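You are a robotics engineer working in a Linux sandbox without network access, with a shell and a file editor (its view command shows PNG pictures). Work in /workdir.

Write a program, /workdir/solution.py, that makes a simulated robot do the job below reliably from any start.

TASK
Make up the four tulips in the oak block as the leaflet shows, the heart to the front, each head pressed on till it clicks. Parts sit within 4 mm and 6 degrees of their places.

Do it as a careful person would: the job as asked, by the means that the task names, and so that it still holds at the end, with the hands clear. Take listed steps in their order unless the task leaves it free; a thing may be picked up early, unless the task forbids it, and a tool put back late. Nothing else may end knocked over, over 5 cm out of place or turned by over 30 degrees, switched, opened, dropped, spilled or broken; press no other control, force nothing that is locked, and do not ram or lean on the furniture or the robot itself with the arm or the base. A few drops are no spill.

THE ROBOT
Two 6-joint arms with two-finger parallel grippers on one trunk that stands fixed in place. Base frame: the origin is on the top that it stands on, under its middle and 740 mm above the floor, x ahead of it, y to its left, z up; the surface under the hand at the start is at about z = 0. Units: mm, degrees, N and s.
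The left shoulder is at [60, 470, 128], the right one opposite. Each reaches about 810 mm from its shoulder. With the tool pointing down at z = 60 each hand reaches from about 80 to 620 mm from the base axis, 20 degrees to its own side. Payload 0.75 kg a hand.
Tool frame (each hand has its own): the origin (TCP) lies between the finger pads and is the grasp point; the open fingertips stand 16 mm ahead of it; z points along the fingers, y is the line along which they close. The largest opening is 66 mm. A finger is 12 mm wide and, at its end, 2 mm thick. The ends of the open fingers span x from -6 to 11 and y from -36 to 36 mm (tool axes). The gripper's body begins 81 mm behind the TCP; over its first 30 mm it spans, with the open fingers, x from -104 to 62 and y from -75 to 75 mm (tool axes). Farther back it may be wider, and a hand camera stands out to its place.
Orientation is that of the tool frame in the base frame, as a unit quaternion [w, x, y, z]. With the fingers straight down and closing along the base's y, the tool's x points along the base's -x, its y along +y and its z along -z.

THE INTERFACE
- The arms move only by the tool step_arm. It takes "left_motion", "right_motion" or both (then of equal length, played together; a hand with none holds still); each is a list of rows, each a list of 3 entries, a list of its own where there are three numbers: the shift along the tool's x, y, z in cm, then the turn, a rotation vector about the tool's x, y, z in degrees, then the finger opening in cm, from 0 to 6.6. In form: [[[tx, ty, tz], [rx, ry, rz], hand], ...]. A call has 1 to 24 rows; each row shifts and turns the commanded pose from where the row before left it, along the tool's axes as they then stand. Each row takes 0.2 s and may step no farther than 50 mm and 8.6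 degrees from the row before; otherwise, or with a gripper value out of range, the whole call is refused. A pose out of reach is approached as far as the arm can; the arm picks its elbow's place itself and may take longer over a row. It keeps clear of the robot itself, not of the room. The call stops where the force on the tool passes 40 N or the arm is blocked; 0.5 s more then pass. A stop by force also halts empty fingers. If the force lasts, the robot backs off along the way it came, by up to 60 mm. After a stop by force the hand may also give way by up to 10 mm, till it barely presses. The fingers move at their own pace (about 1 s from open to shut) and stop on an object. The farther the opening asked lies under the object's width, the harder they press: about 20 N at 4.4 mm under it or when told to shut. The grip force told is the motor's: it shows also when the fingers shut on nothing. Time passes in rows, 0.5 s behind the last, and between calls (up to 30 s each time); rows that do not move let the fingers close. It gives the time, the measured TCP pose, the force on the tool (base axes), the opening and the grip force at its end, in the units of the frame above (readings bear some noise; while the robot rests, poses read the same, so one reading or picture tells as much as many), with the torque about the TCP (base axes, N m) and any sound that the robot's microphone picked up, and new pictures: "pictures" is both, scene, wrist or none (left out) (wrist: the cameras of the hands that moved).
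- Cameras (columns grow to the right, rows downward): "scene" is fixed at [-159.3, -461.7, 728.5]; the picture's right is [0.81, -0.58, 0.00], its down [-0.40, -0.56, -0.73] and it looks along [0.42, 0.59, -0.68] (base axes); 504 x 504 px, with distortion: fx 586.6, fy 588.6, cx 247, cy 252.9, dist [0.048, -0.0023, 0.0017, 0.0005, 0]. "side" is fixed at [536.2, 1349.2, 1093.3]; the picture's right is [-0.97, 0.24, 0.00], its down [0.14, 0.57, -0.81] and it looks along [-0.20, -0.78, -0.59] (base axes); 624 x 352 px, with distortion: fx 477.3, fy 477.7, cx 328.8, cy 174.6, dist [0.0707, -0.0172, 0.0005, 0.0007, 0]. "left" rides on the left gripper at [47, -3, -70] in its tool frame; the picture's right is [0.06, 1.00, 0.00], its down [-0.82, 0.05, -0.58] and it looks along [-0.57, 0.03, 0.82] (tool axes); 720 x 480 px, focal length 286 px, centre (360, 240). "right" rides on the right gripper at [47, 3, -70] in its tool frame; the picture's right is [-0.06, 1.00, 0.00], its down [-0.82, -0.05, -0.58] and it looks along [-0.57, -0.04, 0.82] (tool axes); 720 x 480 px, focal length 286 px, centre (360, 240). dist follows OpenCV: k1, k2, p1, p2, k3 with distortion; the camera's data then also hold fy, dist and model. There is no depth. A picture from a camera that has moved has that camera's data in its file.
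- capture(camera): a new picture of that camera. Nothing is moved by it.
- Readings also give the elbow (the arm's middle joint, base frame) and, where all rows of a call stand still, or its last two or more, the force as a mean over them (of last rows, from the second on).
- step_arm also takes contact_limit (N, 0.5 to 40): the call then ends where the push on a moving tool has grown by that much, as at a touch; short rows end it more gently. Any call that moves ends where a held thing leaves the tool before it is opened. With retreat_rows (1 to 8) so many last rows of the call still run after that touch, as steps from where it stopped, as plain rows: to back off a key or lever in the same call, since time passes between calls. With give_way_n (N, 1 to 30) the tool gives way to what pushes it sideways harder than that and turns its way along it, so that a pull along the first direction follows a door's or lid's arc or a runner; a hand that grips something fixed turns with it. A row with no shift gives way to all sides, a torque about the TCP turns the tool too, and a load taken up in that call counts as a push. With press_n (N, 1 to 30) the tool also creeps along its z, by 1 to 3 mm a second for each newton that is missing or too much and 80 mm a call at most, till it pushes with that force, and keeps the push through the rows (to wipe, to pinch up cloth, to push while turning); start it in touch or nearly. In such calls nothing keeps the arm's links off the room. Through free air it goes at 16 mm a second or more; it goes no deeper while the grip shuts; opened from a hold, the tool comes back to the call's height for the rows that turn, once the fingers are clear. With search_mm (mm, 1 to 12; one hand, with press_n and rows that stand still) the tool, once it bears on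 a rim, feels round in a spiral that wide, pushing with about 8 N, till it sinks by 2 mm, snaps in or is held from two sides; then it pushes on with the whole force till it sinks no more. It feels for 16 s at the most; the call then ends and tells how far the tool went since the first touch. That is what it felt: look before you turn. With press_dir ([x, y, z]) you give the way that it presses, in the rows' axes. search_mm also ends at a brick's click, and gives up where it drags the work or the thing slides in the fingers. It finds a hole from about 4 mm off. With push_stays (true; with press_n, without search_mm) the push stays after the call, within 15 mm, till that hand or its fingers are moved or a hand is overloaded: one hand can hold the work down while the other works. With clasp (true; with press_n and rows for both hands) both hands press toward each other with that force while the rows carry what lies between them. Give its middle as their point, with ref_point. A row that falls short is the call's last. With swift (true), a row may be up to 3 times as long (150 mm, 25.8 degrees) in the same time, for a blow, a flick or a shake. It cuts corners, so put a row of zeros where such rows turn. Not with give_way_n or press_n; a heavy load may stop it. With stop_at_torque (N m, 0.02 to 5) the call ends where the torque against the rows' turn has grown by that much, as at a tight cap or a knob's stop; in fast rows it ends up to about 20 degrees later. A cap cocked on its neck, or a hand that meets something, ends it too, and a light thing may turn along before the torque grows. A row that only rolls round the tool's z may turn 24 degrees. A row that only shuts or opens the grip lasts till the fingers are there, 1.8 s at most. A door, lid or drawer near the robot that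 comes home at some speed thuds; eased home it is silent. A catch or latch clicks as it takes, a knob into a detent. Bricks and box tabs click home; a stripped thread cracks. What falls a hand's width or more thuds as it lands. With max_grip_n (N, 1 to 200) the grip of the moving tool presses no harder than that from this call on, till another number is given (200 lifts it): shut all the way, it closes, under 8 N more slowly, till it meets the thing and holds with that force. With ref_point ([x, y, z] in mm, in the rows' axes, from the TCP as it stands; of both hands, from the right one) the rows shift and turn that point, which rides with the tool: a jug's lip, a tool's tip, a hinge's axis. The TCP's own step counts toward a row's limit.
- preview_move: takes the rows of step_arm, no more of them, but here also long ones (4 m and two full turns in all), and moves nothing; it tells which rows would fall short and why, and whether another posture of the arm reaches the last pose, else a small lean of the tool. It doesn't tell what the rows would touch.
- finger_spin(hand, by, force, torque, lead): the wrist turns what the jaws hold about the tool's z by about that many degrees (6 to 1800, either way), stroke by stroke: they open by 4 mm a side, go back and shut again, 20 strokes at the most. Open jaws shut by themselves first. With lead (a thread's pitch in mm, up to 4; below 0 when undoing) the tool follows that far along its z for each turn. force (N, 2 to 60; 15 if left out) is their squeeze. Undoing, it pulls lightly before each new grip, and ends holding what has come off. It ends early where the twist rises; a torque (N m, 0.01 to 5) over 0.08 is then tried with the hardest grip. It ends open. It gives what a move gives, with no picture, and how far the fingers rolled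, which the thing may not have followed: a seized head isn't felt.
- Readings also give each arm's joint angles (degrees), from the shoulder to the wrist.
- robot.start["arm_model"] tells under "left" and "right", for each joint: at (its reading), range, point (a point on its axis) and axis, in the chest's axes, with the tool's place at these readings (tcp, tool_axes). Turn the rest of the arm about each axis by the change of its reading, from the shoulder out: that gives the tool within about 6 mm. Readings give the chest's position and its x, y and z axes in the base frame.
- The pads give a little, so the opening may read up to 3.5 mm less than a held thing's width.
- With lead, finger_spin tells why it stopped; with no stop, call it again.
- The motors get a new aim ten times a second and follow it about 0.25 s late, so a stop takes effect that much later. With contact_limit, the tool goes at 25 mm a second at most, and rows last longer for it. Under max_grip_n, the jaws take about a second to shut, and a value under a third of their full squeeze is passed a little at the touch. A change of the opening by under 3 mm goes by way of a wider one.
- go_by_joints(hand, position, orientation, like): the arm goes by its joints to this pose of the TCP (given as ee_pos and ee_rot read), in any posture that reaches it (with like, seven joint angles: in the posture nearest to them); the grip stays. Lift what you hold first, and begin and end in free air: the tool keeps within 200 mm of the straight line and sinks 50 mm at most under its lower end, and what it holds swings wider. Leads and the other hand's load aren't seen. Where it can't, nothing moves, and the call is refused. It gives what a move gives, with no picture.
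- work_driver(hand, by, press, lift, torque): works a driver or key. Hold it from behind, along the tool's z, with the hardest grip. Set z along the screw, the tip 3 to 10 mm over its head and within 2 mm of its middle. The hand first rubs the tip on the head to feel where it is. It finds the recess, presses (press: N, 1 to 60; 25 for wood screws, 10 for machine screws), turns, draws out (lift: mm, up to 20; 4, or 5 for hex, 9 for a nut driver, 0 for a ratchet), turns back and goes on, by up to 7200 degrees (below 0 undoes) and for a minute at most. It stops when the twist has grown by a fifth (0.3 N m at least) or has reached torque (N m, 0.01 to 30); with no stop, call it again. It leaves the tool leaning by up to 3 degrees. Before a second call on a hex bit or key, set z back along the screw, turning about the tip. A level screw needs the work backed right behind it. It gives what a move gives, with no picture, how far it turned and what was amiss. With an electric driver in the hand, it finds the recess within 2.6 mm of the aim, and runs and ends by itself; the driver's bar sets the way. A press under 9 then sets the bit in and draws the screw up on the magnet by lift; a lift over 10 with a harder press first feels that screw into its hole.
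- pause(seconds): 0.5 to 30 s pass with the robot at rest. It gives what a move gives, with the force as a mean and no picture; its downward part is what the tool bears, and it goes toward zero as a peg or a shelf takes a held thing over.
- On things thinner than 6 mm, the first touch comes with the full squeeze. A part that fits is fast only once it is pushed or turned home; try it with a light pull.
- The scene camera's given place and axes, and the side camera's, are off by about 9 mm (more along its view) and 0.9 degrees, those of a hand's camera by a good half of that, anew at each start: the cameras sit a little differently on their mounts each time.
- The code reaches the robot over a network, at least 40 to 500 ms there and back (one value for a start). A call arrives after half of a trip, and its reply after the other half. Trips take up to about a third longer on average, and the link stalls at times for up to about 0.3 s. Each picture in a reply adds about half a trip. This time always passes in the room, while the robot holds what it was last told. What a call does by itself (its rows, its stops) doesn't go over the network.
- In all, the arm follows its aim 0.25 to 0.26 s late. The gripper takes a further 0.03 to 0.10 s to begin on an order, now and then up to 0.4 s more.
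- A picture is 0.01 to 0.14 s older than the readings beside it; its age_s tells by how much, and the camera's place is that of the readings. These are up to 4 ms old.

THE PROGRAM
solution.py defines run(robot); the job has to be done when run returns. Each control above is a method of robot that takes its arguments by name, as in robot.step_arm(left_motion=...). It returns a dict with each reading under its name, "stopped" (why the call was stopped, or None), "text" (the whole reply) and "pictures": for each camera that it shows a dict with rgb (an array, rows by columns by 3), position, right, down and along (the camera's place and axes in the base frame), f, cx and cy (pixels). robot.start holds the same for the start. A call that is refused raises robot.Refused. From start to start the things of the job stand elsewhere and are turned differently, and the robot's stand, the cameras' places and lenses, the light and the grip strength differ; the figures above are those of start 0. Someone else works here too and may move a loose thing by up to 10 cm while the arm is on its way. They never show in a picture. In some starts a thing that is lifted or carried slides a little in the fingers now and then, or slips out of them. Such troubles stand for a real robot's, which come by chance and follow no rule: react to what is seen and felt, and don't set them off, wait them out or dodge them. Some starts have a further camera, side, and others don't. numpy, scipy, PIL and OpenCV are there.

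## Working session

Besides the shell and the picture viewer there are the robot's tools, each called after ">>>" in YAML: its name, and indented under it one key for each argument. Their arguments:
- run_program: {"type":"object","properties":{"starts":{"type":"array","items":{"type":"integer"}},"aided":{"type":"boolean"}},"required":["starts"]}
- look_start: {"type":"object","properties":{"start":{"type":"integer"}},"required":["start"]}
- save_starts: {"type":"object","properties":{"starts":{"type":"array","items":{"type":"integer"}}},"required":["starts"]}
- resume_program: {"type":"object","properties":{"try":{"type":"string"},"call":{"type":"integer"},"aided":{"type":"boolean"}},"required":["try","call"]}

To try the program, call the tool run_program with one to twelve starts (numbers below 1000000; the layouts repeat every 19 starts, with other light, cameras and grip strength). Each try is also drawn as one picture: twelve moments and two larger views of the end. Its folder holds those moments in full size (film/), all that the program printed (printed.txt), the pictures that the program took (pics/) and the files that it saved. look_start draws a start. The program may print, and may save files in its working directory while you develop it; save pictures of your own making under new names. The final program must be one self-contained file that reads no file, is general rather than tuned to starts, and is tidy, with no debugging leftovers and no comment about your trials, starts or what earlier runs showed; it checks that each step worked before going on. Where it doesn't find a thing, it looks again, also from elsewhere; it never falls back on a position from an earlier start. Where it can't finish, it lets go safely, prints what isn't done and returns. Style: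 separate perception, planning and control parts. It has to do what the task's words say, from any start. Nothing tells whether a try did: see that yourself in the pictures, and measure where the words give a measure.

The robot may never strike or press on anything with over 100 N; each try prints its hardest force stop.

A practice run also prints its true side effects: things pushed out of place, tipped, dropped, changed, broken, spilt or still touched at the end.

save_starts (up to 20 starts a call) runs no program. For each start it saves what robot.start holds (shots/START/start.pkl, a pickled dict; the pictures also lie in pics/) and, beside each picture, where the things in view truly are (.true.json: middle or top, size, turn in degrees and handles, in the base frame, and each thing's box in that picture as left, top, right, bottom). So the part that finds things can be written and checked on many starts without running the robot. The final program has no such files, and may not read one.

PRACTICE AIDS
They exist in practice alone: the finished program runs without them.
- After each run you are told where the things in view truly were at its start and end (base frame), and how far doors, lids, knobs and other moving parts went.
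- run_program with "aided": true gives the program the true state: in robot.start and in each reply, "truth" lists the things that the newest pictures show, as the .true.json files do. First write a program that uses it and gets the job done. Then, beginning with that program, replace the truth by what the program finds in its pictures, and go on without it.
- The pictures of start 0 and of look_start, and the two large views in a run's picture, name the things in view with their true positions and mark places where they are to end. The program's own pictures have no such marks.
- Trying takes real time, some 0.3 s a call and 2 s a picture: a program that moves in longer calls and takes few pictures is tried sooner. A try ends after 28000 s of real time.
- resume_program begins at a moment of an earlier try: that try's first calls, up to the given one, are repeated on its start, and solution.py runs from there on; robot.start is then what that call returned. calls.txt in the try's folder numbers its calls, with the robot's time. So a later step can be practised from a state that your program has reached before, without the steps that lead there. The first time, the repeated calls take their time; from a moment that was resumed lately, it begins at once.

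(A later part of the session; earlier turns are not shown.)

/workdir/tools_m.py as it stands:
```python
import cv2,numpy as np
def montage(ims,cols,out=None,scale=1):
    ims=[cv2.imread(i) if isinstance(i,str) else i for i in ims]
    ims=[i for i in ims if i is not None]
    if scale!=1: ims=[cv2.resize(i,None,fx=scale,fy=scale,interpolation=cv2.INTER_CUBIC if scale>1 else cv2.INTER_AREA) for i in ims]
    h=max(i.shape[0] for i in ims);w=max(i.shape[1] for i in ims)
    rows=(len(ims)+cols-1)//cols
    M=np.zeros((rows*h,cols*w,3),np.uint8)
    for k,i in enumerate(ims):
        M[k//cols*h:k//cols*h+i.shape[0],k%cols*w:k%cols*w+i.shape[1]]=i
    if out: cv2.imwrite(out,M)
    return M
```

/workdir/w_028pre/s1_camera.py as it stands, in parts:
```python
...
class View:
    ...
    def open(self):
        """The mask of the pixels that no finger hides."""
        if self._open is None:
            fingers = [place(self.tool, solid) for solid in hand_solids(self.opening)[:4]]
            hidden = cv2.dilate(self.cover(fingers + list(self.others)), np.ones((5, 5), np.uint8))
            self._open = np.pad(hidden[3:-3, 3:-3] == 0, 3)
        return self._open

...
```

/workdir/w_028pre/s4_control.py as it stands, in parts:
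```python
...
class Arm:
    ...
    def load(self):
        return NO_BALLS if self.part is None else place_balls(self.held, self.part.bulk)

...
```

View /workdir/runs/028_start58/film.png

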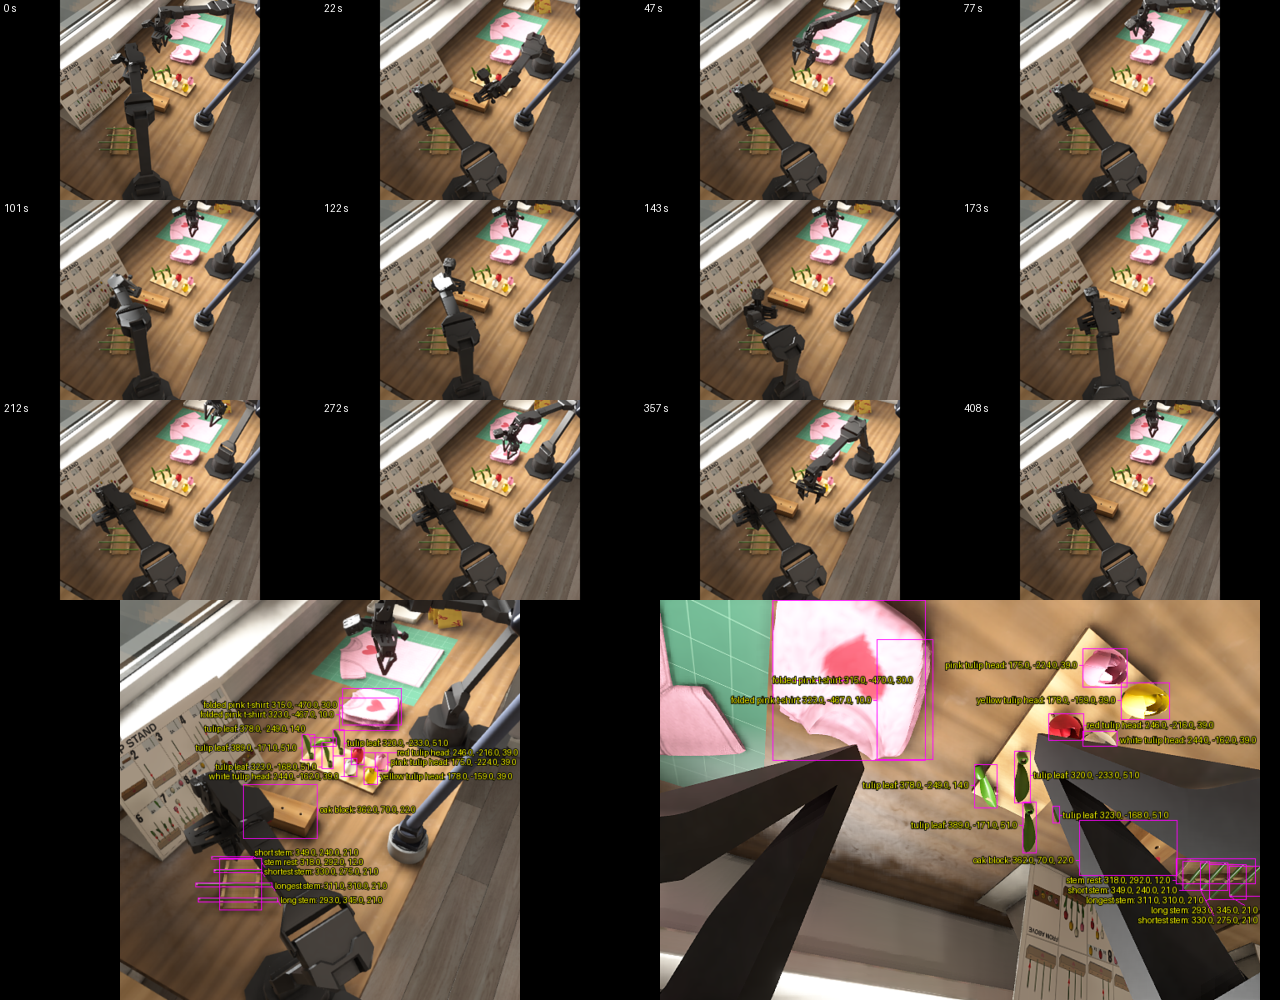

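View /workdir/runs/028_start70/film.png

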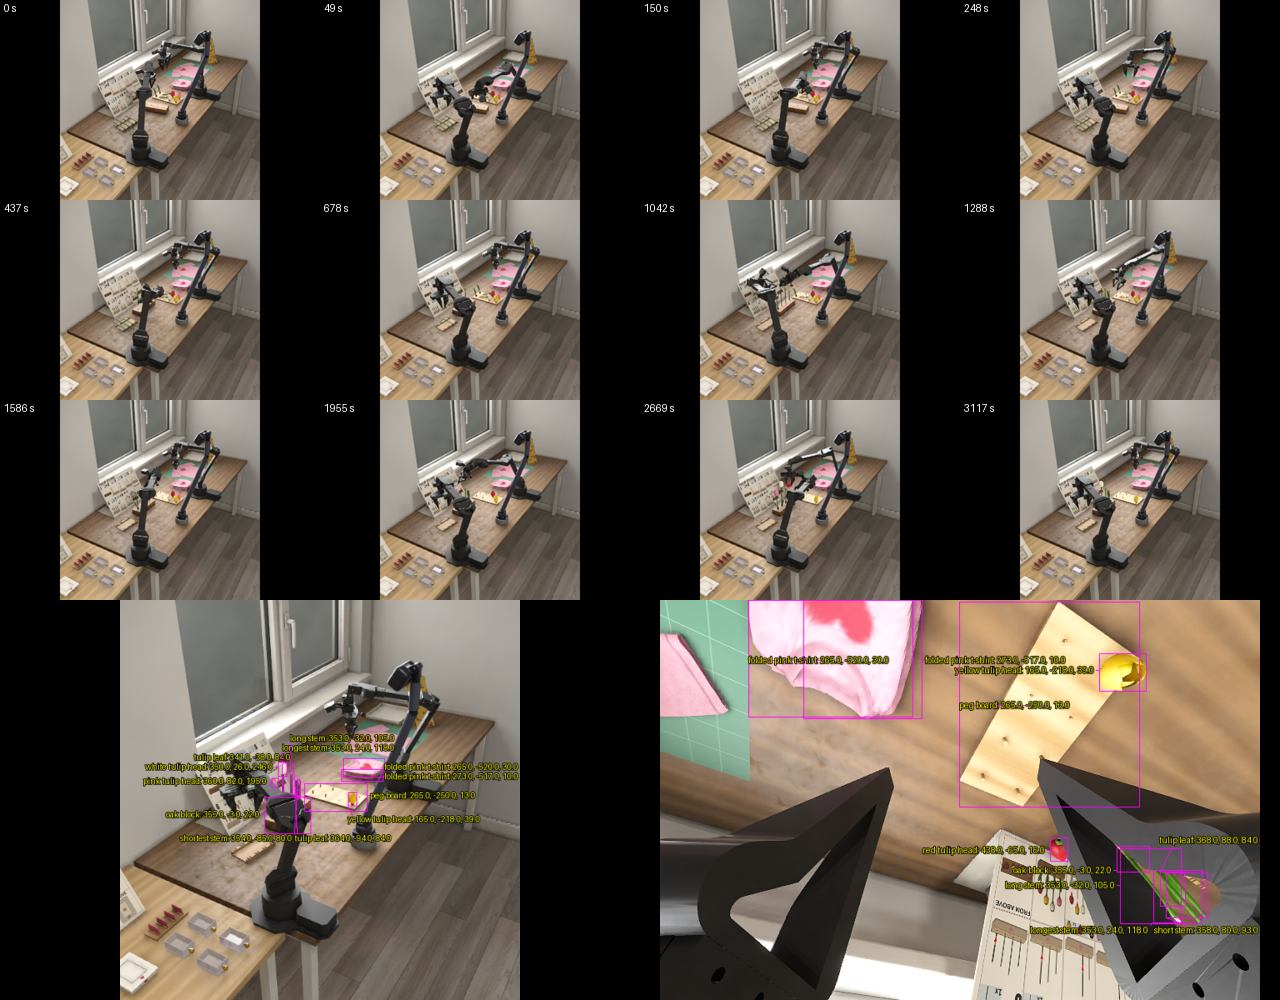

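```bash
cd /workdir; grep -n "^class BlockPlanner" -A135 w/s3_planning.py; grep -n "def move_block" -A48 w/s6_job.py; grep -n "def persist" -A40 w/s6_job.py
```

```text
581:class BlockPlanner:
582-    """Searches a grid of the block's poses for a way to bring it, heart to the front, where both arms can work."""
583-
584-    STEPS = np.array([12.0, 12.0, 7.5])
585-    HOLDS = [Hold(end, rolled) for end in (1, -1) for rolled in (None, "left", "right")]
586-
587-    def __init__(self, spaces, obstacles, block):
588-        self.spaces, self.obstacles, self.block = spaces, obstacles, block
589-        # Places at which not all parts could be fitted.
590-        self.shunned = []
591-        rim = np.vstack([rectangle(*BLOCK_HALF), rim_of(rectangle(*BLOCK_HALF), 10.0)[0]])
592-        self.rim = balls(np.vstack([rim + Z * 5, rim + Z * 30]), 0.0)
593-        self.first = 0, 0, round(wrap(bearing(block[:3, 0]) - HEART_TO_FRONT) / self.STEPS[2]) % 48
594-        self.gap, self.pitches = functools.cache(self.gap), functools.cache(self.pitches)
595-        self.least = min(6.0, self.gap(self.first) - 1.0)
596-
597-    def pose(self, cell):
598-        return flat_frame(*(np.r_[self.block[:2, 3], HEART_TO_FRONT] + cell * self.STEPS))
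599-
600-    def gap(self, cell):
601-        return self.obstacles.gaps(place_balls(self.pose(cell), self.rim)).min()
602-
603-    def pitches(self, cell, hold):
604-        """The least pitches at which the hands have room at the ends of the block, or None."""
605-        block, found = self.pose(cell), []
606-        if block[1, 0] * hold.left_end < -0.3:
607-            return None
608-        for space in self.spaces:
609-            tools = ((pitch, *(end_hand(block, hold, space.model.side, pitch, gap) for gap in (0.0, 8.0)))
610-                     for pitch in (0, 10, 20, 30, -12, -24, 40))
611-            found.append(next((pitch for pitch, on, off in tools if space.room([backed(off, 32), off, on], 2.0) > 2.0), None))
612-            if found[-1] is None:
613-                return None
614-        return found
615-
616-    def unfitness(self, cell):
617-        """How ill a cell suits the rest of the job."""
618-        spot = self.pose(cell)[:2, 3]
619-        shunned = sum(max(0.0, 1.0 - length(spot - other) / 28.0) * 140.0 for other in self.shunned)
620-        return length((spot - BLOCK_PLACE) * (0.7, 1.0)) + 2.0 * max(0.0, 16.0 - self.gap(cell)) + shunned
621-
622-    def search(self):
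623-        """The cells and holds from the block's pose to the best place that it can be brought to."""
624-        x, y = np.rint((BLOCK_PLACE - self.block[:2, 3]) / self.STEPS[:2]).astype(int)
625-        places = sorted(((x + i, y + j, 0) for i in range(-12, 10) for j in range(-6, 14)), key=self.unfitness)
626-        goal = next((cell for cell in places if self.gap(cell) > self.least and any(self.pitches(cell, hold) for hold in self.HOLDS)), places[0])
627-
628-        def still_to_go(cell):
629-            return 1.6 * (12.0 * (abs(cell[0] - goal[0]) + abs(cell[1] - goal[1])) + 15.0 * min(cell[2], 48 - cell[2]))
630-
631-        queue, done = [(0.0, 0.0, k, ((self.first, hold),)) for k, hold in enumerate(self.HOLDS)], {}
632-        numbers = itertools.count(len(queue))
633-        while queue and len(done) < 4000:
634-            _, cost, _, way = heapq.heappop(queue)
635-            cell, hold = way[-1]
636-            if way[-1] in done or self.gap(cell) < self.least or not self.pitches(cell, hold):
637-                continue
638-            done[way[-1]] = way
639-            if cell == goal:
640-                break
641-            cost += max(0.0, 20.0 - self.gap(cell)) + max(map(abs, self.pitches(cell, hold))) / 5
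642-            moves = [((cell[0] + i, cell[1] + j, (cell[2] + k) % 48), hold, length(np.multiply((i, j, k), (12, 12, 15))))
643-                     for i, j, k in itertools.product((-1, 0, 1), repeat=3)]
644-            for next_cell, next_hold, price in moves + [(cell, other, 120.0) for other in self.HOLDS]:
645-                if (next_cell, next_hold) not in done:
646-                    heapq.heappush(queue, (cost + price + still_to_go(next_cell), cost + price, next(numbers), way + ((next_cell, next_hold),)))
647-        ways = [way for (cell, _), way in done.items() if cell[2] == 0]
648-        if not ways:
649-            raise NoRoom("there is no room to turn the block")
650-        return min(ways, key=lambda way: self.unfitness(way[-1][0]) + len(way) / 100)
651-
652-    def first_stroke(self, way):
653-        """The first hold of a way, and the block's poses and the hands' pitches while it lasts.
654-
655-        The block creeps between the fingers, so a long stroke ends before it comes close to anything.
656-        """
657-        hold, cells = way[0][1], []
658-        for cell, next_hold in way:
659-            if next_hold != hold or len(cells) > 8 and self.gap(cell) < 0.8 * len(cells):
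660-                break
661-            cells.append(cell)
662-        return hold, [(self.pose(cell), self.pitches(cell, hold)) for cell in cells]
308:    def move_block(self, hold, steps):
309-        """Squeezes the block between both hands and takes it through these poses, with these pitches of the hands."""
310-        rig, block = self.rig, self.table.block
311-        steps = [(block, steps[0][1])] + (steps[1:] or steps)
312-
313-        def carry(steps, force, gap=0.0):
314-            rig.carry({arm: [end_hand(pose, hold, arm.side, pitches[k], gap) for pose, pitches in steps] for k, arm in enumerate(rig.arms)},
315-                      {arm: [pose[:3, 0] * hold.left_end * force * (2 * k - 1) for pose, _ in steps] for k, arm in enumerate(rig.arms)})
316-
317-        def span():
318-            left, right = (place(arm.tool, (PAD_MIDDLE, 0.0, -2.0)) for arm in rig.arms)
319-            return flat_frame(*(left + right)[:2] / 2, bearing(left - right))
320-
321-        rig.park(rig.right)
322-        besides = {arm: end_hand(block, hold, arm.side, pitch, 7.0) for arm, pitch in zip(rig.arms, steps[0][1])}
323-        for arm, beside in besides.items():
324-            rig.grip(arm, 0.0, 10.0)
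325-            rig.travel(arm, backed(beside, 32))
326-        if not holes_agree(rig.look(*rig.arms), place(block, HOLES)):
327-            raise Trouble("the block has been moved")
328-        for arm, beside in besides.items():
329-            rig.slide(arm, beside, pace=8.0)
330-            rig.settle(arm, beside, 1.5, weights=(1.0, 1.0, 1.0), tries=2)
331-        try:
332-            squeeze = max(10.0 - self.setbacks, 7.0)
333-            for force in (0.0, squeeze / 2, squeeze):
334-                carry(steps[:1], force)
335-            grip, lead = inverse(span()) @ block, np.zeros(3)
336-            note("squeezed", grip, rig.left.force, rig.right.force, rig.left.tool[:3, 3], rig.right.tool[:3, 3])
337-            for (start, before), (goal, pitches) in zip(steps, steps[1:]):
338-                shares, within = (1 / 3, 2 / 3, 1.0), 1.0 if goal is steps[-1][0] else 1.6
339-                # The block lags behind the hands' commands, so these lead it.
340-                for _ in range(4):
341-                    carry([(shifted(between(start, goal, share), lead * (1, 1, 0)) @ flat_frame(0, 0, lead[2]),
342-                            np.add(before, np.subtract(pitches, before) * share)) for share in shares], squeeze)
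343-                    reached, shares = span() @ grip, (1.0, 1.0)
344-                    lag = np.r_[goal[:2, 3] - reached[:2, 3], bearing((inverse(reached) @ goal)[:3, 0])]
345-                    note("lag", lag, lead, rig.left.force, rig.right.force)
346-                    lead = np.clip(lead + 0.6 * lag, (-14.0, -14.0, -7.0), (14.0, 14.0, 7.0))
347-                    if length(lag * (0.3, 0.3, 1.0)) < within:
348-                        break
349-            self.table.put_block(span() @ grip)
350-            carry([(self.table.block, pitches)] * 2, 0.0, 6.0)
351-        finally:
352-            for arm in rig.arms:
353-                rig.slide(arm, backed(arm.tool, 32), pace=9.0, learn=0.3)
354-
355-
356-# =============================================================================================
373:    def persist(self, name, step, *arguments):
374-        """Tries a step until it has worked, and reports the setbacks."""
375-        for setbacks in range(8):
376-            self.hands.setbacks = setbacks
377-            try:
378-                if setbacks:
379-                    self.regroup(setbacks % 3 == 0)
380-                return step(*arguments)
381-            except (Trouble, ValueError, IndexError) as trouble:
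382-                # The last two come from fits for which the pictures show too little.
383-                reason = str(trouble)
384-                print(f"Setback at {self.rig.time:.0f} s with {name}: {reason}")
385-                note("SETBACK", step.__name__, arguments, reason if isinstance(trouble, Trouble) else "BUG " + traceback.format_exc())
386-        raise Trouble(reason)
387-
388-    def regroup(self, afresh):
389-        """After a setback: forgets a part that has slipped, and puts one that is held back if asked to start afresh."""
390-        for arm in self.rig.arms:
391-            if arm.holds and afresh:
392-                self.hands.put_down(arm)
393-            elif arm.part is not None and not arm.holds:
394-                arm.part.last_seen = place(arm.tool @ arm.held, arm.part.probes[:, :3].mean(0))
395-                arm.part = None
396-
397-    def unfit(self, part):
398-        part.fitted = part.secured = False
399-        self.table.put(part, None)
400-        raise Trouble(f"the {part.name} is not in its place")
401-
402-    def amiss_at(self, block, within):
403-        """How much a rehearsal finds amiss with the block at this pose; near places share a verdict."""
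404-        table = self.table
405-        if all(length(spot - block[:2, 3]) > within for spot, _ in self.verdicts):
406-            self.verdicts.append((block[:2, 3], rehearse(self.rig.models, table.scene, block, table.stems, table.leaves, table.heads)))
407-        return min(self.verdicts, key=lambda verdict: length(verdict[0] - block[:2, 3]))[1]
408-
409-    def turn_block(self):
410-        """Brings the block, heart to the front, to a place where all the parts can be fitted."""
411-        rig, table = self.rig, self.table
412-        for stroke in range(10):
413-            rig.prepare(rig.right)
```

```bash
cd /workdir; awk '{print}' runs/028_start70/calls.txt | sed -n '1,3p'; grep -n -E " (2[2-8][0-9][0-9])(\.[0-9])? s" runs/028_start70/calls.txt | cut -c1-170 | tail -150 | head -130; ls runs/028_start70/pics | wc -l; ls runs/028_start70/pics | tail -5; sed -n 1,40p tmp/lib.py
```

```text
1 5.5 s step_arm
2 6.5 s step_arm
3 10.6 s step_arm
918:918 2516.1 s step_arm
919:919 2517.0 s step_arm
920:920 2521.5 s step_arm
921:921 2523.4 s step_arm
922:922 2525.2 s step_arm
923:923 2527.1 s step_arm
924:924 2528.1 s step_arm
925:925 2532.6 s step_arm
926:926 2534.5 s step_arm
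927:927 2535.4 s step_arm
928:928 2538.6 s step_arm
929:929 2542.5 s step_arm
930:930 2544.4 s step_arm
931:931 2546.3 s step_arm
932:932 2547.2 s step_arm
933:933 2550.7 s step_arm
934:934 2551.7 s step_arm
935:935 2552.8 s step_arm
936:936 2553.9 s step_arm
937:937 2555.0 s step_arm
938:938 2557.9 s step_arm
939:939 2559.8 s step_arm
940:940 2561.8 s step_arm
941:941 2562.7 s step_arm
942:942 2564.8 s step_arm
943:943 2569.7 s step_arm
944:944 2572.2 s step_arm
945:945 2573.0 s step_arm
946:946 2576.8 s step_arm
947:947 2578.7 s step_arm
948:948 2579.6 s step_arm
949:949 2583.1 s step_arm
950:950 2584.0 s step_arm
951:951 2588.8 s step_arm
952:952 2590.7 s step_arm
953:953 2591.6 s step_arm
954:954 2594.7 s step_arm
955:955 2598.9 s step_arm
956:956 2599.8 s step_arm
957:957 2602.3 s step_arm
958:958 2605.6 s step_arm
959:959 2612.0 s step_arm
960:960 2614.7 s step_arm
961:961 2615.6 s step_arm
962:962 2619.4 s step_arm
963:963 2620.3 s step_arm
964:964 2624.8 s step_arm
965:965 2626.7 s step_arm
966:966 2628.6 s step_arm
967:967 2630.5 s step_arm
968:968 2631.4 s step_arm
969:969 2635.4 s step_arm
970:970 2637.3 s step_arm
971:971 2638.2 s step_arm
972:972 2642.3 s step_arm
973:973 2644.2 s step_arm
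974:974 2645.1 s step_arm
975:975 2649.1 s step_arm
976:976 2651.0 s step_arm
977:977 2652.9 s step_arm
978:978 2654.8 s step_arm
979:979 2655.7 s step_arm
980:980 2659.9 s step_arm
981:981 2661.8 s step_arm
982:982 2663.7 s step_arm
983:983 2664.6 s step_arm
984:984 2668.8 s step_arm
985:985 2669.7 s step_arm
986:986 2673.8 s step_arm
987:987 2674.7 s step_arm
988:988 2678.3 s step_arm
989:989 2680.2 s step_arm
990:990 2682.2 s step_arm
991:991 2683.0 s step_arm
992:992 2684.4 s step_arm
993:993 2685.5 s step_arm
994:994 2686.6 s step_arm
995:995 2687.7 s step_arm
996:996 2688.8 s step_arm
997:997 2690.0 s step_arm
998:998 2692.9 s step_arm
999:999 2693.8 s step_arm
1000:1000 2696.0 s step_arm
1001:1001 2696.9 s step_arm
1002:1002 2701.5 s step_arm
1003:1003 2703.4 s step_arm
1004:1004 2705.3 s step_arm
1005:1005 2707.2 s step_arm
1006:1006 2708.1 s step_arm
1007:1007 2712.4 s step_arm
1008:1008 2714.3 s step_arm
1009:1009 2716.2 s step_arm
1010:1010 2718.1 s step_arm
1011:1011 2719.0 s step_arm
1012:1012 2722.1 s step_arm
1013:1013 2726.5 s step_arm
1014:1014 2728.4 s step_arm
1015:1015 2729.3 s step_arm
1016:1016 2732.6 s step_arm
1017:1017 2737.0 s step_arm
1018:1018 2743.8 s step_arm
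1019:1019 2746.5 s step_arm
1020:1020 2752.2 s step_arm
1021:1021 2755.2 s step_arm
1022:1022 2761.3 s step_arm
1023:1023 2763.0 s step_arm
1024:1024 2765.3 s step_arm
1025:1025 2766.1 s step_arm
1026:1026 2769.8 s step_arm
1027:1027 2771.7 s step_arm
1028:1028 2772.6 s step_arm
1029:1029 2775.9 s step_arm
1030:1030 2783.6 s step_arm
1031:1031 2785.9 s step_arm
1032:1032 2786.8 s step_arm
1033:1033 2791.2 s step_arm
1034:1034 2793.2 s step_arm
1035:1035 2795.1 s step_arm
1036:1036 2796.0 s step_arm
1037:1037 2799.4 s step_arm
1038:1038 2800.2 s step_arm
1039:1039 2804.2 s step_arm
1040:1040 2805.1 s step_arm
1041:1041 2808.3 s step_arm
1042:1042 2811.3 s step_arm
1043:1043 2818.0 s step_arm
1044:1044 2820.0 s step_arm
1045:1045 2822.2 s pause
1046:1046 2824.5 s step_arm
1047:1047 2827.8 s step_arm
812
996_right.png
997_left.json
997_left.png
997_right.json
997_right.png
import sys,glob,pickle,json,time,os
sys.path.insert(0,'/workdir')
from tools_m import montage
for _f in sorted(glob.glob('/workdir/w/s[0-9]*.py')): exec(compile(open(_f).read(),_f,'exec'))
np.set_printoptions(precision=2, suppress=True, linewidth=170)
def truth(r,name):
    for t in r.get('truth',[]):
        if t['name']==name: return t
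def draw(view,fits=(),pts=(),scale=1,flip=False):
    im=cv2.resize(view.rgb[...,::-1].copy(),None,fx=scale,fy=scale,interpolation=cv2.INTER_CUBIC)
    def dot(p,c,r=1): cv2.circle(im,tuple(np.round(np.clip((p+.5)*scale-.5,-9e3,9e3)).astype(int)),r,c,-1)
    for f in fits:
        if f is None: continue
        for m in f.marks:
            if m.view is view:
                for p in m.pixels: dot(p,(255,0,255))
    for P in pts:
        for p in view.project(np.atleast_2d(P)): dot(p,(255,255,0))
    return im[::-1,::-1].copy() if flip else im
class Run:
    def __init__(s,d):
        s.d=sorted(glob.glob(f'/workdir/runs/{d}*'),key=len)[0] if not d.startswith('/') else d; D=pickle.load(open(s.d+'/log.pkl','rb')); s.log=[dict(pictures={},n=i) for i in range(D['log'][0]['n'])]+D['log']; s.notes=D['notes']
        ms=[n for n in s.notes if n[1]=='models']
        if ms:
            s.models={}
            for d in ms[0][2]: m=ArmModel.__new__(ArmModel); m.__dict__.update(d); s.models[m.side]=m
        else: s.models={k:ArmModel(k,s.log[0]) for k in('left','right')}
        s.files={}
        for k in s.models:
            fs=sorted(glob.glob(s.d+f'/pics/*_{k}.png'),key=lambda f:int(os.path.basename(f).split('_')[0])); ns=[r['n'] for r in s.log if k in r['pictures']]
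            s.files.update({(n,k):f for n,f in zip(ns[::-1],fs[::-1])})
        c=[n for n in s.notes if n[1]=='calibrate']
        if c: s.models['left'].errors,s.models['right'].errors=c[-1][3]; s.ncal=c[-1][0]; s.block=c[-1][4]
    def view(s,n,side=None):
        r=s.log[n]; side=side or [k for k in r['pictures'] if k in s.models][0]
        r=dict(r); r['pictures']={side:dict(r['pictures'][side],rgb=cv2.imread(s.files[n,side])[...,::-1].copy())}
        o=s.models['left' if side=='right' else 'right']; T=o.tool(o.true_joints(o.joints_in(r)))
        v=View(s.models[side],r,[place(T,x) for x in hand_solids(r[o.side+'_gripper_width'])]); v.n=n; v.truth=r.get('truth'); return v
    def shots(s,a=1,b=10**9): return [(r['n'],k) for r in s.log if a<=r['n']<=b for k in r['pictures'] if k in s.models]
    def true(s,name,n=None):
```

```bash
cd /workdir; ls runs | grep -E "start(1|20|39)$"; sed -n 40,80p tmp/lib.py; grep -n "def put_block" -B32 -A130 w/s5_job.py | sed -n 1,150p; grep -n "def end_hand" -A16 w/s3_planning.py; grep -n "BLOCK_PLACE" w/*.py | head -3
```

```text
009_start1
020_start20
    def true(s,name,n=None):
        for r in s.log[:None if n is None else n+1][::-1]:
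            t=truth(r,name)
            if t: return t
def note(*a): pass
def zoom(v,c,mm,pts=(),marks=(),size=400):
    q=v.project(c); k=size/2/(mm*v.scale(c)); h=size/2
    im=cv2.warpAffine(v.rgb[...,::-1].copy(),np.array([[-k,0,h+q[0]*k],[0,-k,h+q[1]*k]]),(size,size),flags=cv2.INTER_CUBIC)
    for P in pts:
        for u in v.project(np.atleast_2d(P)): cv2.circle(im,tuple(np.round(np.clip(h-(u-q)*k,-9e3,9e3)).astype(int)),1,(255,0,255),-1)
    for m in marks:
        if m.view is v:
            for u in m.pixels: cv2.circle(im,tuple(np.round(h-(u-q)*k).astype(int)),1,(255,255,0),-1)
    return im
def outl(v,T,solids): return place(T,outline(v,T,solids)[0])
def plot(series,title='',size=(260,215)):
    W,H=size; im=np.full((H,W,3),255,np.uint8); xs=np.concatenate([s[0] for s in series]); ys=np.concatenate([s[1] for s in series])
    x0,x1,y0,y1=xs.min(),xs.max()+1e-6,ys.min(),ys.max()+1e-6
    f=lambda x,y:(int(8+(x-x0)/(x1-x0)*(W-16)),int(H-18-(y-y0)/(y1-y0)*(H-42)))
    cv2.line(im,f(0,y0),f(0,y1),(200,200,200)); cv2.line(im,f(x0,0),f(x1,0),(200,200,200))
    for (x,y),c in zip(series,((200,0,0),(0,0,220),(0,150,0))):
        P=[f(a,b) for a,b in zip(x,y)]
        for a,b in zip(P,P[1:]): cv2.line(im,a,b,c)
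        for a in P: cv2.circle(im,a,2,c,-1)
    cv2.putText(im,title,(4,13),0,.42,(0,0,0)); cv2.putText(im,'x %.2f..%.2f y %.2f..%.2f'%(x0,x1,y0,y1),(4,H-4),0,.42,(0,0,0)); cv2.rectangle(im,(0,0),(W-1,H-1),(0,0,0))
    return im
def load_job(run,n):
    class U(pickle.Unpickler):
        def persistent_load(s,k): return None if k=='@robot' else globals()[k]
    return U(open('/workdir/runs/%s/ck_%d.pkl'%(run,n),'rb')).load()
1-
2-
3-# =============================================================================================
4-# The job: looking
5-# =============================================================================================
6-
7-class Table:
8-    """What is known of the things on the table, and the looking that it comes from."""
9-
10-    def __init__(self, rig):
11-        self.rig, self.scene = rig, rig.scene
12-        self.block, self.calibrated = None, False
13-        self.stems = [Stem(size) for size in STEM_LENGTHS]
14-        self.leaves = [Leaf(number) for number in range(1, len(HOLES) + 1)]
15-        self.heads = [Head(colour) for colour in HEAD_COLOURS]
16-        # Until they have been seen, the parts and the leaflet may be anywhere within these.
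17-        self.scene.put_box("unseen", frame(origin=(300, 0, 0)), (500, 600, 85))
18-        self.scene.put_box("leaflet", frame(turn(Y * 25), (440, 110, 0)) @ frame(origin=(100, 0, 100)), (100, 320, 200))
19-
20-    def put(self, part, pose):
21-        part.pose = pose
22-        self.scene.drop(part.name)
23-        if pose is not None:
24-            part.last_seen = place(pose, part.probes[:, :3].mean(0))
25-            self.scene.put_part(part, pose)
26-
27:    def put_block(self, pose):
28-        """Notes the block's pose; what is fitted to it has moved along."""
29-        before, self.block = self.block, levelled(pose)
30-        self.scene.put_block(self.block)
31-        for part in self.stems + self.leaves + self.heads:
32-            if part.fitted and part.pose is not None:
33-                self.put(part, self.block @ inverse(before) @ part.pose)
34-
35-    def views_of(self, arm, spot, distance, count, azimuth=None):
36-        self.rig.prepare(arm)
37-        poses = survey_views(self.rig.space(arm), np.array(spot, float), distance, count, azimuth)
38-        return [self.rig.look(arm) for _ in self.rig.visit(arm, poses)]
39-
40-    def seek_block(self, arm):
41-        """Looks over the table from several places until the block is seen."""
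42-        spots = [(320, 20), (250, 20), (390, 20), (320, 140), (320, -100)]
43-        if self.block is not None:
44-            spots.insert(0, self.block[:2, 3])
45-        for x, y in spots:
46-            for _ in self.rig.visit(arm, overhead_views(self.rig.space(arm), np.array([x, y, BLOCK_TOP]), 3)):
47-                fit = find_block(self.rig.look(arm))
48-                if fit:
49-                    self.put_block(refit_block([fit.marks[0].view], fit.pose).pose if self.calibrated else fit.pose)
50-                    return fit
51-        raise Trouble("the block is not to be seen")
52-
53-    def calibrate(self):
54-        """Looks at the block from many postures, to learn how each arm and camera is off."""
55-        rig = self.rig
56-        for _ in range(3):
57-            finger_fits, block_fits = [], []
58-            for arm in (rig.right, rig.left):
59-                rig.park(rig.other(arm))
60-                fits = [self.seek_block(arm)]
61-                for _ in rig.visit(arm, varied_views(rig.space(arm), place(self.block, Z * BLOCK_TOP), 8)):
62-                    fits.append(find_block(rig.look(arm)))
63-                fits = [fit for fit in fits if fit]
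64-                finger_fits += find_fingers([fit.marks[0].view for fit in fits])
65-                block_fits += fits
66-            block, misfits = calibrate(rig.models, finger_fits, block_fits, self.block)
67-            self.put_block(block)
68-            note("calibrate", misfits, [arm.model.errors.copy() for arm in rig.arms], self.block)
69-            if len(block_fits) >= 10 and np.percentile(misfits, 85) < 5:
70-                self.calibrated = True
71-                return [fit.marks[0].view for fit in block_fits]
72-        raise Trouble("the cameras could not be calibrated")
73-
74-    def note_stems(self, views):
75-        for stem, fit in find_stems(views, self.stems).items():
76-            if not stem.fitted:
77-                self.put(stem, on_the_table(stem, fit.pose))
78-
79-    def note_rest(self):
80-        """The rest lies under the middles of the stems that it bears; it is noted anew if they show that it has moved."""
81-        raised = [stem.pose @ frame(origin=Z * stem.shoulder / 2) for stem in self.stems
82-                  if not stem.fitted and stem.pose is not None and 12 < stem.pose[2, 3] < 32 and abs(stem.pose[2, 2]) < 0.1]
83-        if not raised:
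84-            return
85-        if "rest" in self.scene.boxes:
86-            rest, half = self.scene.boxes["rest"]
87-            on_rest = np.array([inverse(rest) @ middle for middle in raised])
88-            if (np.median(np.abs(on_rest[:, :2, 3]), 0) < (4.0, half[1] - 8.0)).all() and np.median(np.abs(on_rest[:, 1, 2])) < 0.07:
89-                return
90-        middle = np.mean(raised, 0)
91-        rest = flat_frame(*middle[:2, 3], bearing(middle[:3, 2]), middle[2, 3] - REST_STEMS)
92-        half = REST_HALF[1] + 20.0 * (len(self.stems) - len(raised))
93-        self.scene.put_box("rest", rest, (REST_HALF[0], half, REST_PLATE))
94-        for side in (1, -1):
95-            self.scene.put_box(f"rail {side}", rest @ frame(origin=X * REST_RAILS * side), (4.0, half, REST_TOP), rim=True)
96-
97-    def note_leaves(self, views, region, first):
98-        """Notes the leaves in a region; one that stands where none is known counts as the first, or as another missing one."""
99-        for fit in find_leaves(views, region, len(self.leaves)):
100-            known = [leaf for leaf in self.leaves if leaf.pose is not None and length(leaf.pose[:3, 3] - fit.pose[:3, 3]) < 12]
101-            leaf = next(iter(known or [leaf for leaf in [first] + self.leaves if leaf.pose is None and not leaf.fitted]), None)
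102-            if leaf is not None and not leaf.fitted:
103-                self.put(leaf, fit.pose)
104-
105-    def survey_stems(self):
106-        """Finds the stems and their rest, with the left hand's camera."""
107-        arm, seen = self.rig.left, []
108-        for spot in ((270, 260, 20), (220, 190, 20), (340, 320, 20), (200, 330, 20), (350, 170, 20)):
109-            views = self.views_of(arm, spot, 380, 3, -80)
110-            fits = find_stems(views, self.stems)
111-            seen += views
112-            if fits:
113-                middle = np.median([place(fit.pose, Z * stem.size / 2) for stem, fit in fits.items()], 0)
114-                plainest = max(fits.values(), key=lambda fit: fit.support)
115-                self.note_stems(self.views_of(arm, middle, 290, 3, bearing(plainest.pose[:3, 2]) - 90))
116-            if all(stem.pose is not None for stem in self.stems):
117-                break
118-        self.note_rest()
119-        return seen
120-
121-    def survey_board(self):
122-        """Finds the heads, the leaves and their peg board, with the right hand's camera."""
123-        arm, seen = self.rig.right, []
124-        for spot in ((310, -180, 30), (240, -110, 30), (400, -250, 30), (230, -270, 30), (400, -100, 30)):
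125-            views = self.views_of(arm, spot, 380, 3, 70)
126-            seen += views
127-            fits = [find_head(views, head, around(spot, 260)) for head in self.heads if head.colour != "white"]
128-            if sum(fit is not None for fit in fits) < 2:
129-                continue
130-            middle = np.median([fit.pose[:3, 3] for fit in fits if fit], 0)
131-            views = self.views_of(arm, middle + Z * 25, 260, 3, 80)
132-            for head in self.heads:
133-                fit = find_head(views + seen[-3:], head, around(middle, 130))
134-                self.put(head, fit and fit.pose)
135-            views = self.views_of(arm, middle + (110, 10, 15), 260, 4, 80)
136-            self.note_leaves(views, around(middle + (130, 10, 0), 170), self.leaves[0])
137-            if all(part.pose is not None for part in self.leaves + self.heads):
138-                break
139-        feet = np.array([part.pose[:3, 3] for part in self.leaves + self.heads if part.pose is not None and part.pose[2, 2] > 0.9])
140-        board = find_board(views, feet)
141-        if board is None:
142-            raise Trouble("the peg board is not to be seen")
143-        self.scene.put_box("board", board, (*BOARD_HALF, BOARD_TOP), rim=True)
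144-        self.scene.balls["pegs"] = balls(place(board, np.vstack([PEGS + Z * z for z in (2, 6, 10, PEG_TOP - BOARD_TOP - 2)])), 2.8)
145-        self.scene.put_box("beyond the board", frame(origin=(300, board[1, 3] - 460, 0)), (500, 300, 45))
146-        note("board", board)
147-        return seen
148-
149-    def survey(self):
150-        views = self.calibrate()[::2] + self.survey_stems() + self.survey_board()
574:def end_hand(block, hold, side, pitch, gap=0.0):
575-    """The tool pose at which the back of a finger bears on the top edge of one end of the block."""
576-    end = hold.left_end if side == "left" else -hold.left_end
577-    axes = hand_axes(bearing(block[:3, 0] * hold.left_end) - 90.0, pitch, 180.0 if hold.rolled == side else 0.0)
578-    return frame(axes, place(block, (end * (BLOCK_HALF[0] + 9.0 + gap), 0.0, BLOCK_TOP))) @ frame(origin=(-PAD_MIDDLE, 0.0, 2.0))
579-
580-
581-class BlockPlanner:
582-    """Searches a grid of the block's poses for a way to bring it, heart to the front, where both arms can work."""
583-
584-    STEPS = np.array([12.0, 12.0, 7.5])
585-    HOLDS = [Hold(end, rolled) for end in (1, -1) for rolled in (None, "left", "right")]
586-
587-    def __init__(self, spaces, obstacles, block):
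588-        self.spaces, self.obstacles, self.block = spaces, obstacles, block
589-        # Places at which not all parts could be fitted.
590-        self.shunned = []
w/s3_planning.py:571:BLOCK_PLACE = np.array([352.0, 5.0])
w/s3_planning.py:620:        return length((spot - BLOCK_PLACE) * (0.7, 1.0)) + 2.0 * max(0.0, 16.0 - self.gap(cell)) + shunned
w/s3_planning.py:624:        x, y = np.rint((BLOCK_PLACE - self.block[:2, 3]) / self.STEPS[:2]).astype(int)
```

```bash
cd /workdir; ls runs/028_start70/pics | grep png | awk -F_ '$1>=820' | sort -n | tr '\n' ' ' | sed 's/.png//g' | cut -c1-2500; echo; sed -n '820,1134p' runs/028_start70/calls.txt | awk '{printf "%s:%s%s ", $1,$2,($4=="step_arm"?"":$4)}' | cut -c1-4200; cat tools_m.py
```

```text
823_left 823_right 825_left 825_right 828_left 828_right 830_left 830_right 835_left 835_right 840_left 840_right 845_left 845_right 851_left 851_right 856_left 856_right 859_left 859_right 877_right 893_left 893_right 896_left 896_right 897_left 897_right 900_left 900_right 904_left 904_right 905_left 905_right 909_left 909_right 913_left 913_right 914_left 914_right 923_left 923_right 925_left 925_right 926_left 926_right 928_left 928_right 933_left 933_right 934_left 934_right 936_left 936_right 940_left 940_right 948_left 948_right 951_left 951_right 956_left 956_right 961_left 961_right 963_left 963_right 965_left 965_right 966_left 966_right 969_left 969_right 971_left 971_right 975_left 975_right 985_left 985_right 987_left 987_right 992_left 992_right 996_left 996_right 997_left 997_right 1001_left 1001_right 1010_left 1010_right 1014_left 1014_right 1017_left 1017_right 1019_left 1019_right 1022_left 1022_right 1023_left 1023_right 1025_left 1025_right 1026_left 1026_right 1027_left 1027_right 1030_left 1030_right 1032_left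 1032_right 1037_left 1037_right 1040_left 1040_right 1043_left 1043_right 1048_left 1048_right 1052_left 1052_right 1055_left 1055_right 1057_left 1057_right 1061_left 1061_right 1069_left 1069_right 1071_left 1071_right 1076_left 1076_right 1081_left 1081_right 1082_left 1082_right 1085_left 1085_right 1086_left 1086_right 1095_left 1095_right 1098_left 1098_right 1099_left 1099_right 1102_left 1102_right 1106_left 1106_right 1108_left 1108_right 1110_left 1110_right 1111_left 1111_right 1112_left 1112_right 1124_right 1128_right 1133_left 1135_left 1139_right 1141_right 1143_right 1146_right 1148_right 1150_right 1153_right 1155_right 1157_right 1160_right 1162_right 1164_right 1167_right 1169_right 1171_right 1173_right 1175_right 1177_right 1180_right 1183_right 1185_right 1187_right 1189_right 1191_right 1194_right 1197_right 1199_right 1201_right 1203_right 1205_right 

820:2263.8 821:2270.3 822:2275.8 823:2281.9 824:2284.7 825:2287.4 826:2288.3 827:2292.3 828:2294.2 829:2295.1 830:2298.3 831:2306.3 832:2308.7 833:2309.6 834:2313.8 835:2315.7 836:2317.6 837:2318.5 838:2321.6 839:2329.7 840:2332.0 841:2334.3 842:2335.2 843:2339.2 844:2341.1 845:2343.0 846:2343.9 847:2347.3 848:2352.3 849:2358.6 850:2360.3 851:2366.1 852:2370.0 853:2377.6 854:2381.5 855:2384.0 856:2384.9 857:2388.8 858:2389.7 859:2392.8 860:2397.2 861:2398.1 862:2402.3 863:2404.2 864:2406.2 865:2407.0 866:2410.4 867:2414.6 868:2415.5 869:2419.4 870:2421.3 871:2423.2 872:2424.6 873:2428.6 874:2429.7 875:2430.8 876:2431.9 877:2433.1 878:2436.1 879:2437.9 880:2438.8 881:2441.0 882:2442.9 883:2443.8 884:2447.7 885:2449.6 886:2451.5 887:2453.4 888:2454.3 889:2458.6 890:2460.5 891:2462.4 892:2464.3 893:2465.2 894:2469.3 895:2470.2 896:2474.5 897:2475.4 898:2478.8 899:2482.9 900:2484.8 901:2485.7 902:2489.3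 903:2490.2 904:2494.0 905:2495.9 906:2497.8 907:2498.7 908:2501.7 909:2502.8 910:2503.9 911:2504.9 912:2506.0 913:2507.1 914:2508.2 915:2511.2 916:2513.0 917:2513.9 918:2516.1 919:2517.0 920:2521.5 921:2523.4 922:2525.2 923:2527.1 924:2528.1 925:2532.6 926:2534.5 927:2535.4 928:2538.6 929:2542.5 930:2544.4 931:2546.3 932:2547.2 933:2550.7 934:2551.7 935:2552.8 936:2553.9 937:2555.0 938:2557.9 939:2559.8 940:2561.8 941:2562.7 942:2564.8 943:2569.7 944:2572.2 945:2573.0 946:2576.8 947:2578.7 948:2579.6 949:2583.1 950:2584.0 951:2588.8 952:2590.7 953:2591.6 954:2594.7 955:2598.9 956:2599.8 957:2602.3 958:2605.6 959:2612.0 960:2614.7 961:2615.6 962:2619.4 963:2620.3 964:2624.8 965:2626.7 966:2628.6 967:2630.5 968:2631.4 969:2635.4 970:2637.3 971:2638.2 972:2642.3 973:2644.2 974:2645.1 975:2649.1 976:2651.0 977:2652.9 978:2654.8 979:2655.7 980:2659.9 981:2661.8 982:2663.7 983:2664.6 984:2668.8 985:2669.7 986:2673.8 987:2674.7 988:2678.3 989:2680.2 990:2682.2 991:2683.0 992:2684.4 993:2685.5 994:2686.6 995:2687.7 996:2688.8 997:2690.0 998:2692.9 999:2693.8 1000:2696.0 1001:2696.9 1002:2701.5 1003:2703.4 1004:2705.3 1005:2707.2 1006:2708.1 1007:2712.4 1008:2714.3 1009:2716.2 1010:2718.1 1011:2719.0 1012:2722.1 1013:2726.5 1014:2728.4 1015:2729.3 1016:2732.6 1017:2737.0 1018:2743.8 1019:2746.5 1020:2752.2 1021:2755.2 1022:2761.3 1023:2763.0 1024:2765.3 1025:2766.1 1026:2769.8 1027:2771.7 1028:2772.6 1029:2775.9 1030:2783.6 1031:2785.9 1032:2786.8 1033:2791.2 1034:2793.2 1035:2795.1 1036:2796.0 1037:2799.4 1038:2800.2 1039:2804.2 1040:2805.1 1041:2808.3 1042:2811.3 1043:2818.0 1044:2820.0 1045:2822.2pause 1046:2824.5 1047:2827.8 1048:2833.8 1049:2834.7 1050:2836.2 1051:2841.9 1052:2844.0 1053:2844.9 1054:2851.0 1055:2856.5 1056:2857.8 1057:2858.6 1058:2864.4 1059:2866.5 1060:2872.5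 1061:2875.2 1062:2876.1 1063:2882.0 1064:2882.9 1065:2890.7 1066:2894.0 1067:2899.5 1068:2900.4 1069:2905.5 1070:2906.3 1071:2911.2 1072:2912.1 1073:2920.0 1074:2921.4 1075:2922.3 1076:2926.0 1077:2926.9 1078:2930.7 1079:2931.6 1080:2942.7 1081:2946.1 1082:2947.0 1083:2952.8 1084:2953.7 1085:2957.3 1086:2958.3 1087:2964.0 1088:2964.9 1089:2968.5 1090:2969.4 1091:2973.4 1092:2974.3 1093:2986.4 1094:2990.5 1095:2991.4 1096:2996.9 1097:2997.8 1098:3001.4 1099:3002.3 1100:3007.8 1101:3008.7 1102:3012.4 1103:3013.3 1104:3017.3 1105:3018.2 1106:3030.0 1107:3034.1 1108:3035.0 1109:3040.8 1110:3042.7 1111:3043.6 1112:3047.2 1113:3048.1 1114:3053.4 1115:3054.3 1116:3057.9 1117:3058.8 1118:3062.9 1119:3063.8 1120:3075.0 1121:3077.5 1122:3078.4 1123:3084.1 1124:3085.4 1125:3086.3 1126:3089.9 1127:3090.8 1128:3096.3 1129:3097.2 1130:3100.8 1131:3101.7 1132:3105.8 1133:3106.6 1134:3117.0 
import cv2,numpy as np
def montage(ims,cols,out=None,scale=1):
    ims=[cv2.imread(i) if isinstance(i,str) else i for i in ims]
    ims=[i for i in ims if i is not None]
    if scale!=1: ims=[cv2.resize(i,None,fx=scale,fy=scale,interpolation=cv2.INTER_CUBIC if scale>1 else cv2.INTER_AREA) for i in ims]
    h=max(i.shape[0] for i in ims);w=max(i.shape[1] for i in ims)
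    rows=(len(ims)+cols-1)//cols
    M=np.zeros((rows*h,cols*w,3),np.uint8)
    for k,i in enumerate(ims):
        M[k//cols*h:k//cols*h+i.shape[0],k%cols*w:k%cols*w+i.shape[1]]=i
    if out: cv2.imwrite(out,M)
    return M
```

```bash
cd /workdir; cat > tmp/m70.py <<'EOF'
import cv2,glob,json,os,numpy as np,sys
sys.path.insert(0,'/workdir')
from tools_m import montage
d='runs/028_start70/pics/'
ns=sorted({int(os.path.basename(f).split('_')[0]) for f in glob.glob(d+'*_left.png')})
ns=[n for n in ns if 893<=n<=1112 and os.path.exists(d+f'{n}_right.png')]
print(len(ns), json.load(open(d+'1001_left.json')))
ims=[]
for n in ns[::2][:30]:
    for s in ('left','right'):
        j=json.load(open(d+f'{n}_{s}.json')); im=cv2.imread(d+f'{n}_{s}.png')
        P=np.array([353,-84,152.])-np.array(j['position']); z=P@j['along']; u=360+286*(P@j['right'])/z; v=240+286*(P@j['down'])/z
        k=160/(110*286/max(z,60))
        c=cv2.warpAffine(im,np.array([[-k,0,80+u*k],[0,-k,90+v*k]]),(160,180),flags=cv2.INTER_CUBIC)
        cv2.putText(c,f'{n}{s[0]}',(2,12),0,.45,(255,255,0)); ims.append(c)
montage(ims,10,'tmp/m70.png')
EOF
python3 tmp/m70.py; ls runs/020_start20/*.pkl; grep -n "^class Scene" -A50 w/s3_planning.py; sed -n 149,185p w/s5_job.py
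```

```text
68 {'position': [204.7, -50.6, 166.9], 'right': [0.1454, 0.9852, -0.0904], 'down': [0.0079, 0.0902, 0.9959], 'along': [0.9894, -0.1456, 0.0053], 'f': 285.5, 'cx': 360.0, 'cy': 240.0, 'age_s': 0.034}
runs/020_start20/ck_100.pkl
runs/020_start20/ck_130.pkl
runs/020_start20/ck_156.pkl
runs/020_start20/ck_187.pkl
runs/020_start20/ck_217.pkl
runs/020_start20/ck_245.pkl
runs/020_start20/ck_72.pkl
runs/020_start20/log.pkl
45:class Scene:
46-    """What the arms must keep clear of: boxes and groups of balls, by name."""
47-
48-    def __init__(self):
49-        self.boxes, self.balls = {}, {}
50-        self.balls["trunk"] = np.vstack([balls(along((0, 0, 20), (0, 0, 70), 25), 68.0),
51-                                         balls(along((0, 0, 100), (0, 0, 700), 30), 40.0)])
52-        self.put_box("table", frame(origin=(300, 0, -50)), (1000, 1000, 50))
53-        for side in (1, -1):
54-            self.put_box(f"base {side}", frame(origin=(40, 470 * side, 0)), (105, 100, 70))
55-
56-    def put_box(self, name, pose, half, rim=False):
57-        self.boxes[name] = pose, np.array(half, float)
58-        if rim:
59-            corners = rectangle(*half)
60-            self.balls[name] = balls(place(pose, np.vstack([corners, rim_of(corners, 10.0)[0]])), 0.0)
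61-
62-    def put_block(self, pose):
63-        self.put_box("block", pose, (*BLOCK_HALF, BLOCK_TOP), rim=True)
64-
65-    def put_part(self, part, pose):
66-        self.balls[part.name] = place_balls(pose, part.bulk)
67-
68-    def drop(self, name):
69-        self.boxes.pop(name, None)
70-        self.balls.pop(name, None)
71-
72-    def obstacles(self, ignore=(), extra=NO_BALLS):
73-        boxes = [box for name, box in self.boxes.items() if name not in ignore]
74-        groups = [group for name, group in self.balls.items() if name not in ignore]
75-        return Obstacles(boxes, np.vstack(groups + [extra]))
76-
77-
78-class Obstacles:
79-    def __init__(self, boxes, some_balls):
80-        self.balls = some_balls
81-        into = np.array([inverse(pose)[:3] for pose, _ in boxes]).reshape(-1, 4)
82-        self.axes, self.origins = into[:, :3].T, into[:, 3]
83-        self.halves = np.array([half for _, half in boxes]).ravel()
84-
85-    def from_boxes(self, some):
86-        beyond = (np.abs(some[:, :3] @ self.axes + self.origins) - self.halves).reshape(len(some), -1, 3)
87-        outside = np.maximum(beyond, 0.0)
88-        distances = np.sqrt(np.einsum("ijk,ijk->ij", outside, outside)) + np.minimum(beyond.max(-1), 0.0)
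89-        return distances.min(1, initial=1e3) - some[:, 3]
90-
91-    def from_balls(self, some):
92-        a, b = some[:, :3], self.balls[:, :3]
93-        squares = (a * a).sum(1)[:, None] + (b * b).sum(1) - 2 * a @ b.T
94-        return (np.sqrt(np.maximum(squares, 0.0)) - self.balls[:, 3]).min(1, initial=1e3) - some[:, 3]
95-
    def survey(self):
        views = self.calibrate()[::2] + self.survey_stems() + self.survey_board()
        for view in views:
            view.update()
        leaflet = find_leaflet(views)
        if leaflet is not None:
            back = frame(turn(Y * LEAFLET_LEAN)) @ frame(origin=(70, 0, LEAFLET_HEIGHT / 2))
            self.scene.put_box("leaflet", leaflet @ back, (73, LEAFLET_HALF + 5, LEAFLET_HEIGHT / 2 + 5), rim=True)
            self.scene.put_box("leaflet's foot", leaflet @ frame(origin=X * (LEAFLET_DEPTH + 60) / 2), (LEAFLET_DEPTH / 2 - 25, LEAFLET_HALF + 5, 100))
        self.scene.drop("unseen")
        note("survey", leaflet)
        note("parts", [(part.name, part.pose) for part in self.stems + self.leaves + self.heads])

    def rescan(self, part, spot, distance, radius):
        """Takes new pictures of a place and notes the loose parts of this one's kind that they show."""
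        arm = self.rig.left if spot[1] > 20 else self.rig.right
        views, region = self.views_of(arm, (*spot[:2], 20.0), distance, 3), around(spot, radius)
        if len(views) < 2:
            return
        if isinstance(part, Stem):
            self.note_stems(views)
            self.note_rest()
        elif isinstance(part, Head):
            fit = find_head(views, part, region)
            self.put(part, fit and fit.pose)
        else:
            self.put(part, None)
            self.note_leaves(views, region, part)

    def search(self, part):
        """Looks for a part where it was last, then all over the table."""
        spots = sorted(box_corners((200, 400), (-330, -110, 110, 330), [0]), key=lambda spot: length(spot - part.last_seen))
        for spot in [part.last_seen] + spots:
            self.rescan(part, spot, 330, 200)
            if part.pose is not None:
                self.rescan(part, part.last_seen, 260, 90)
            if part.pose is not None:
```

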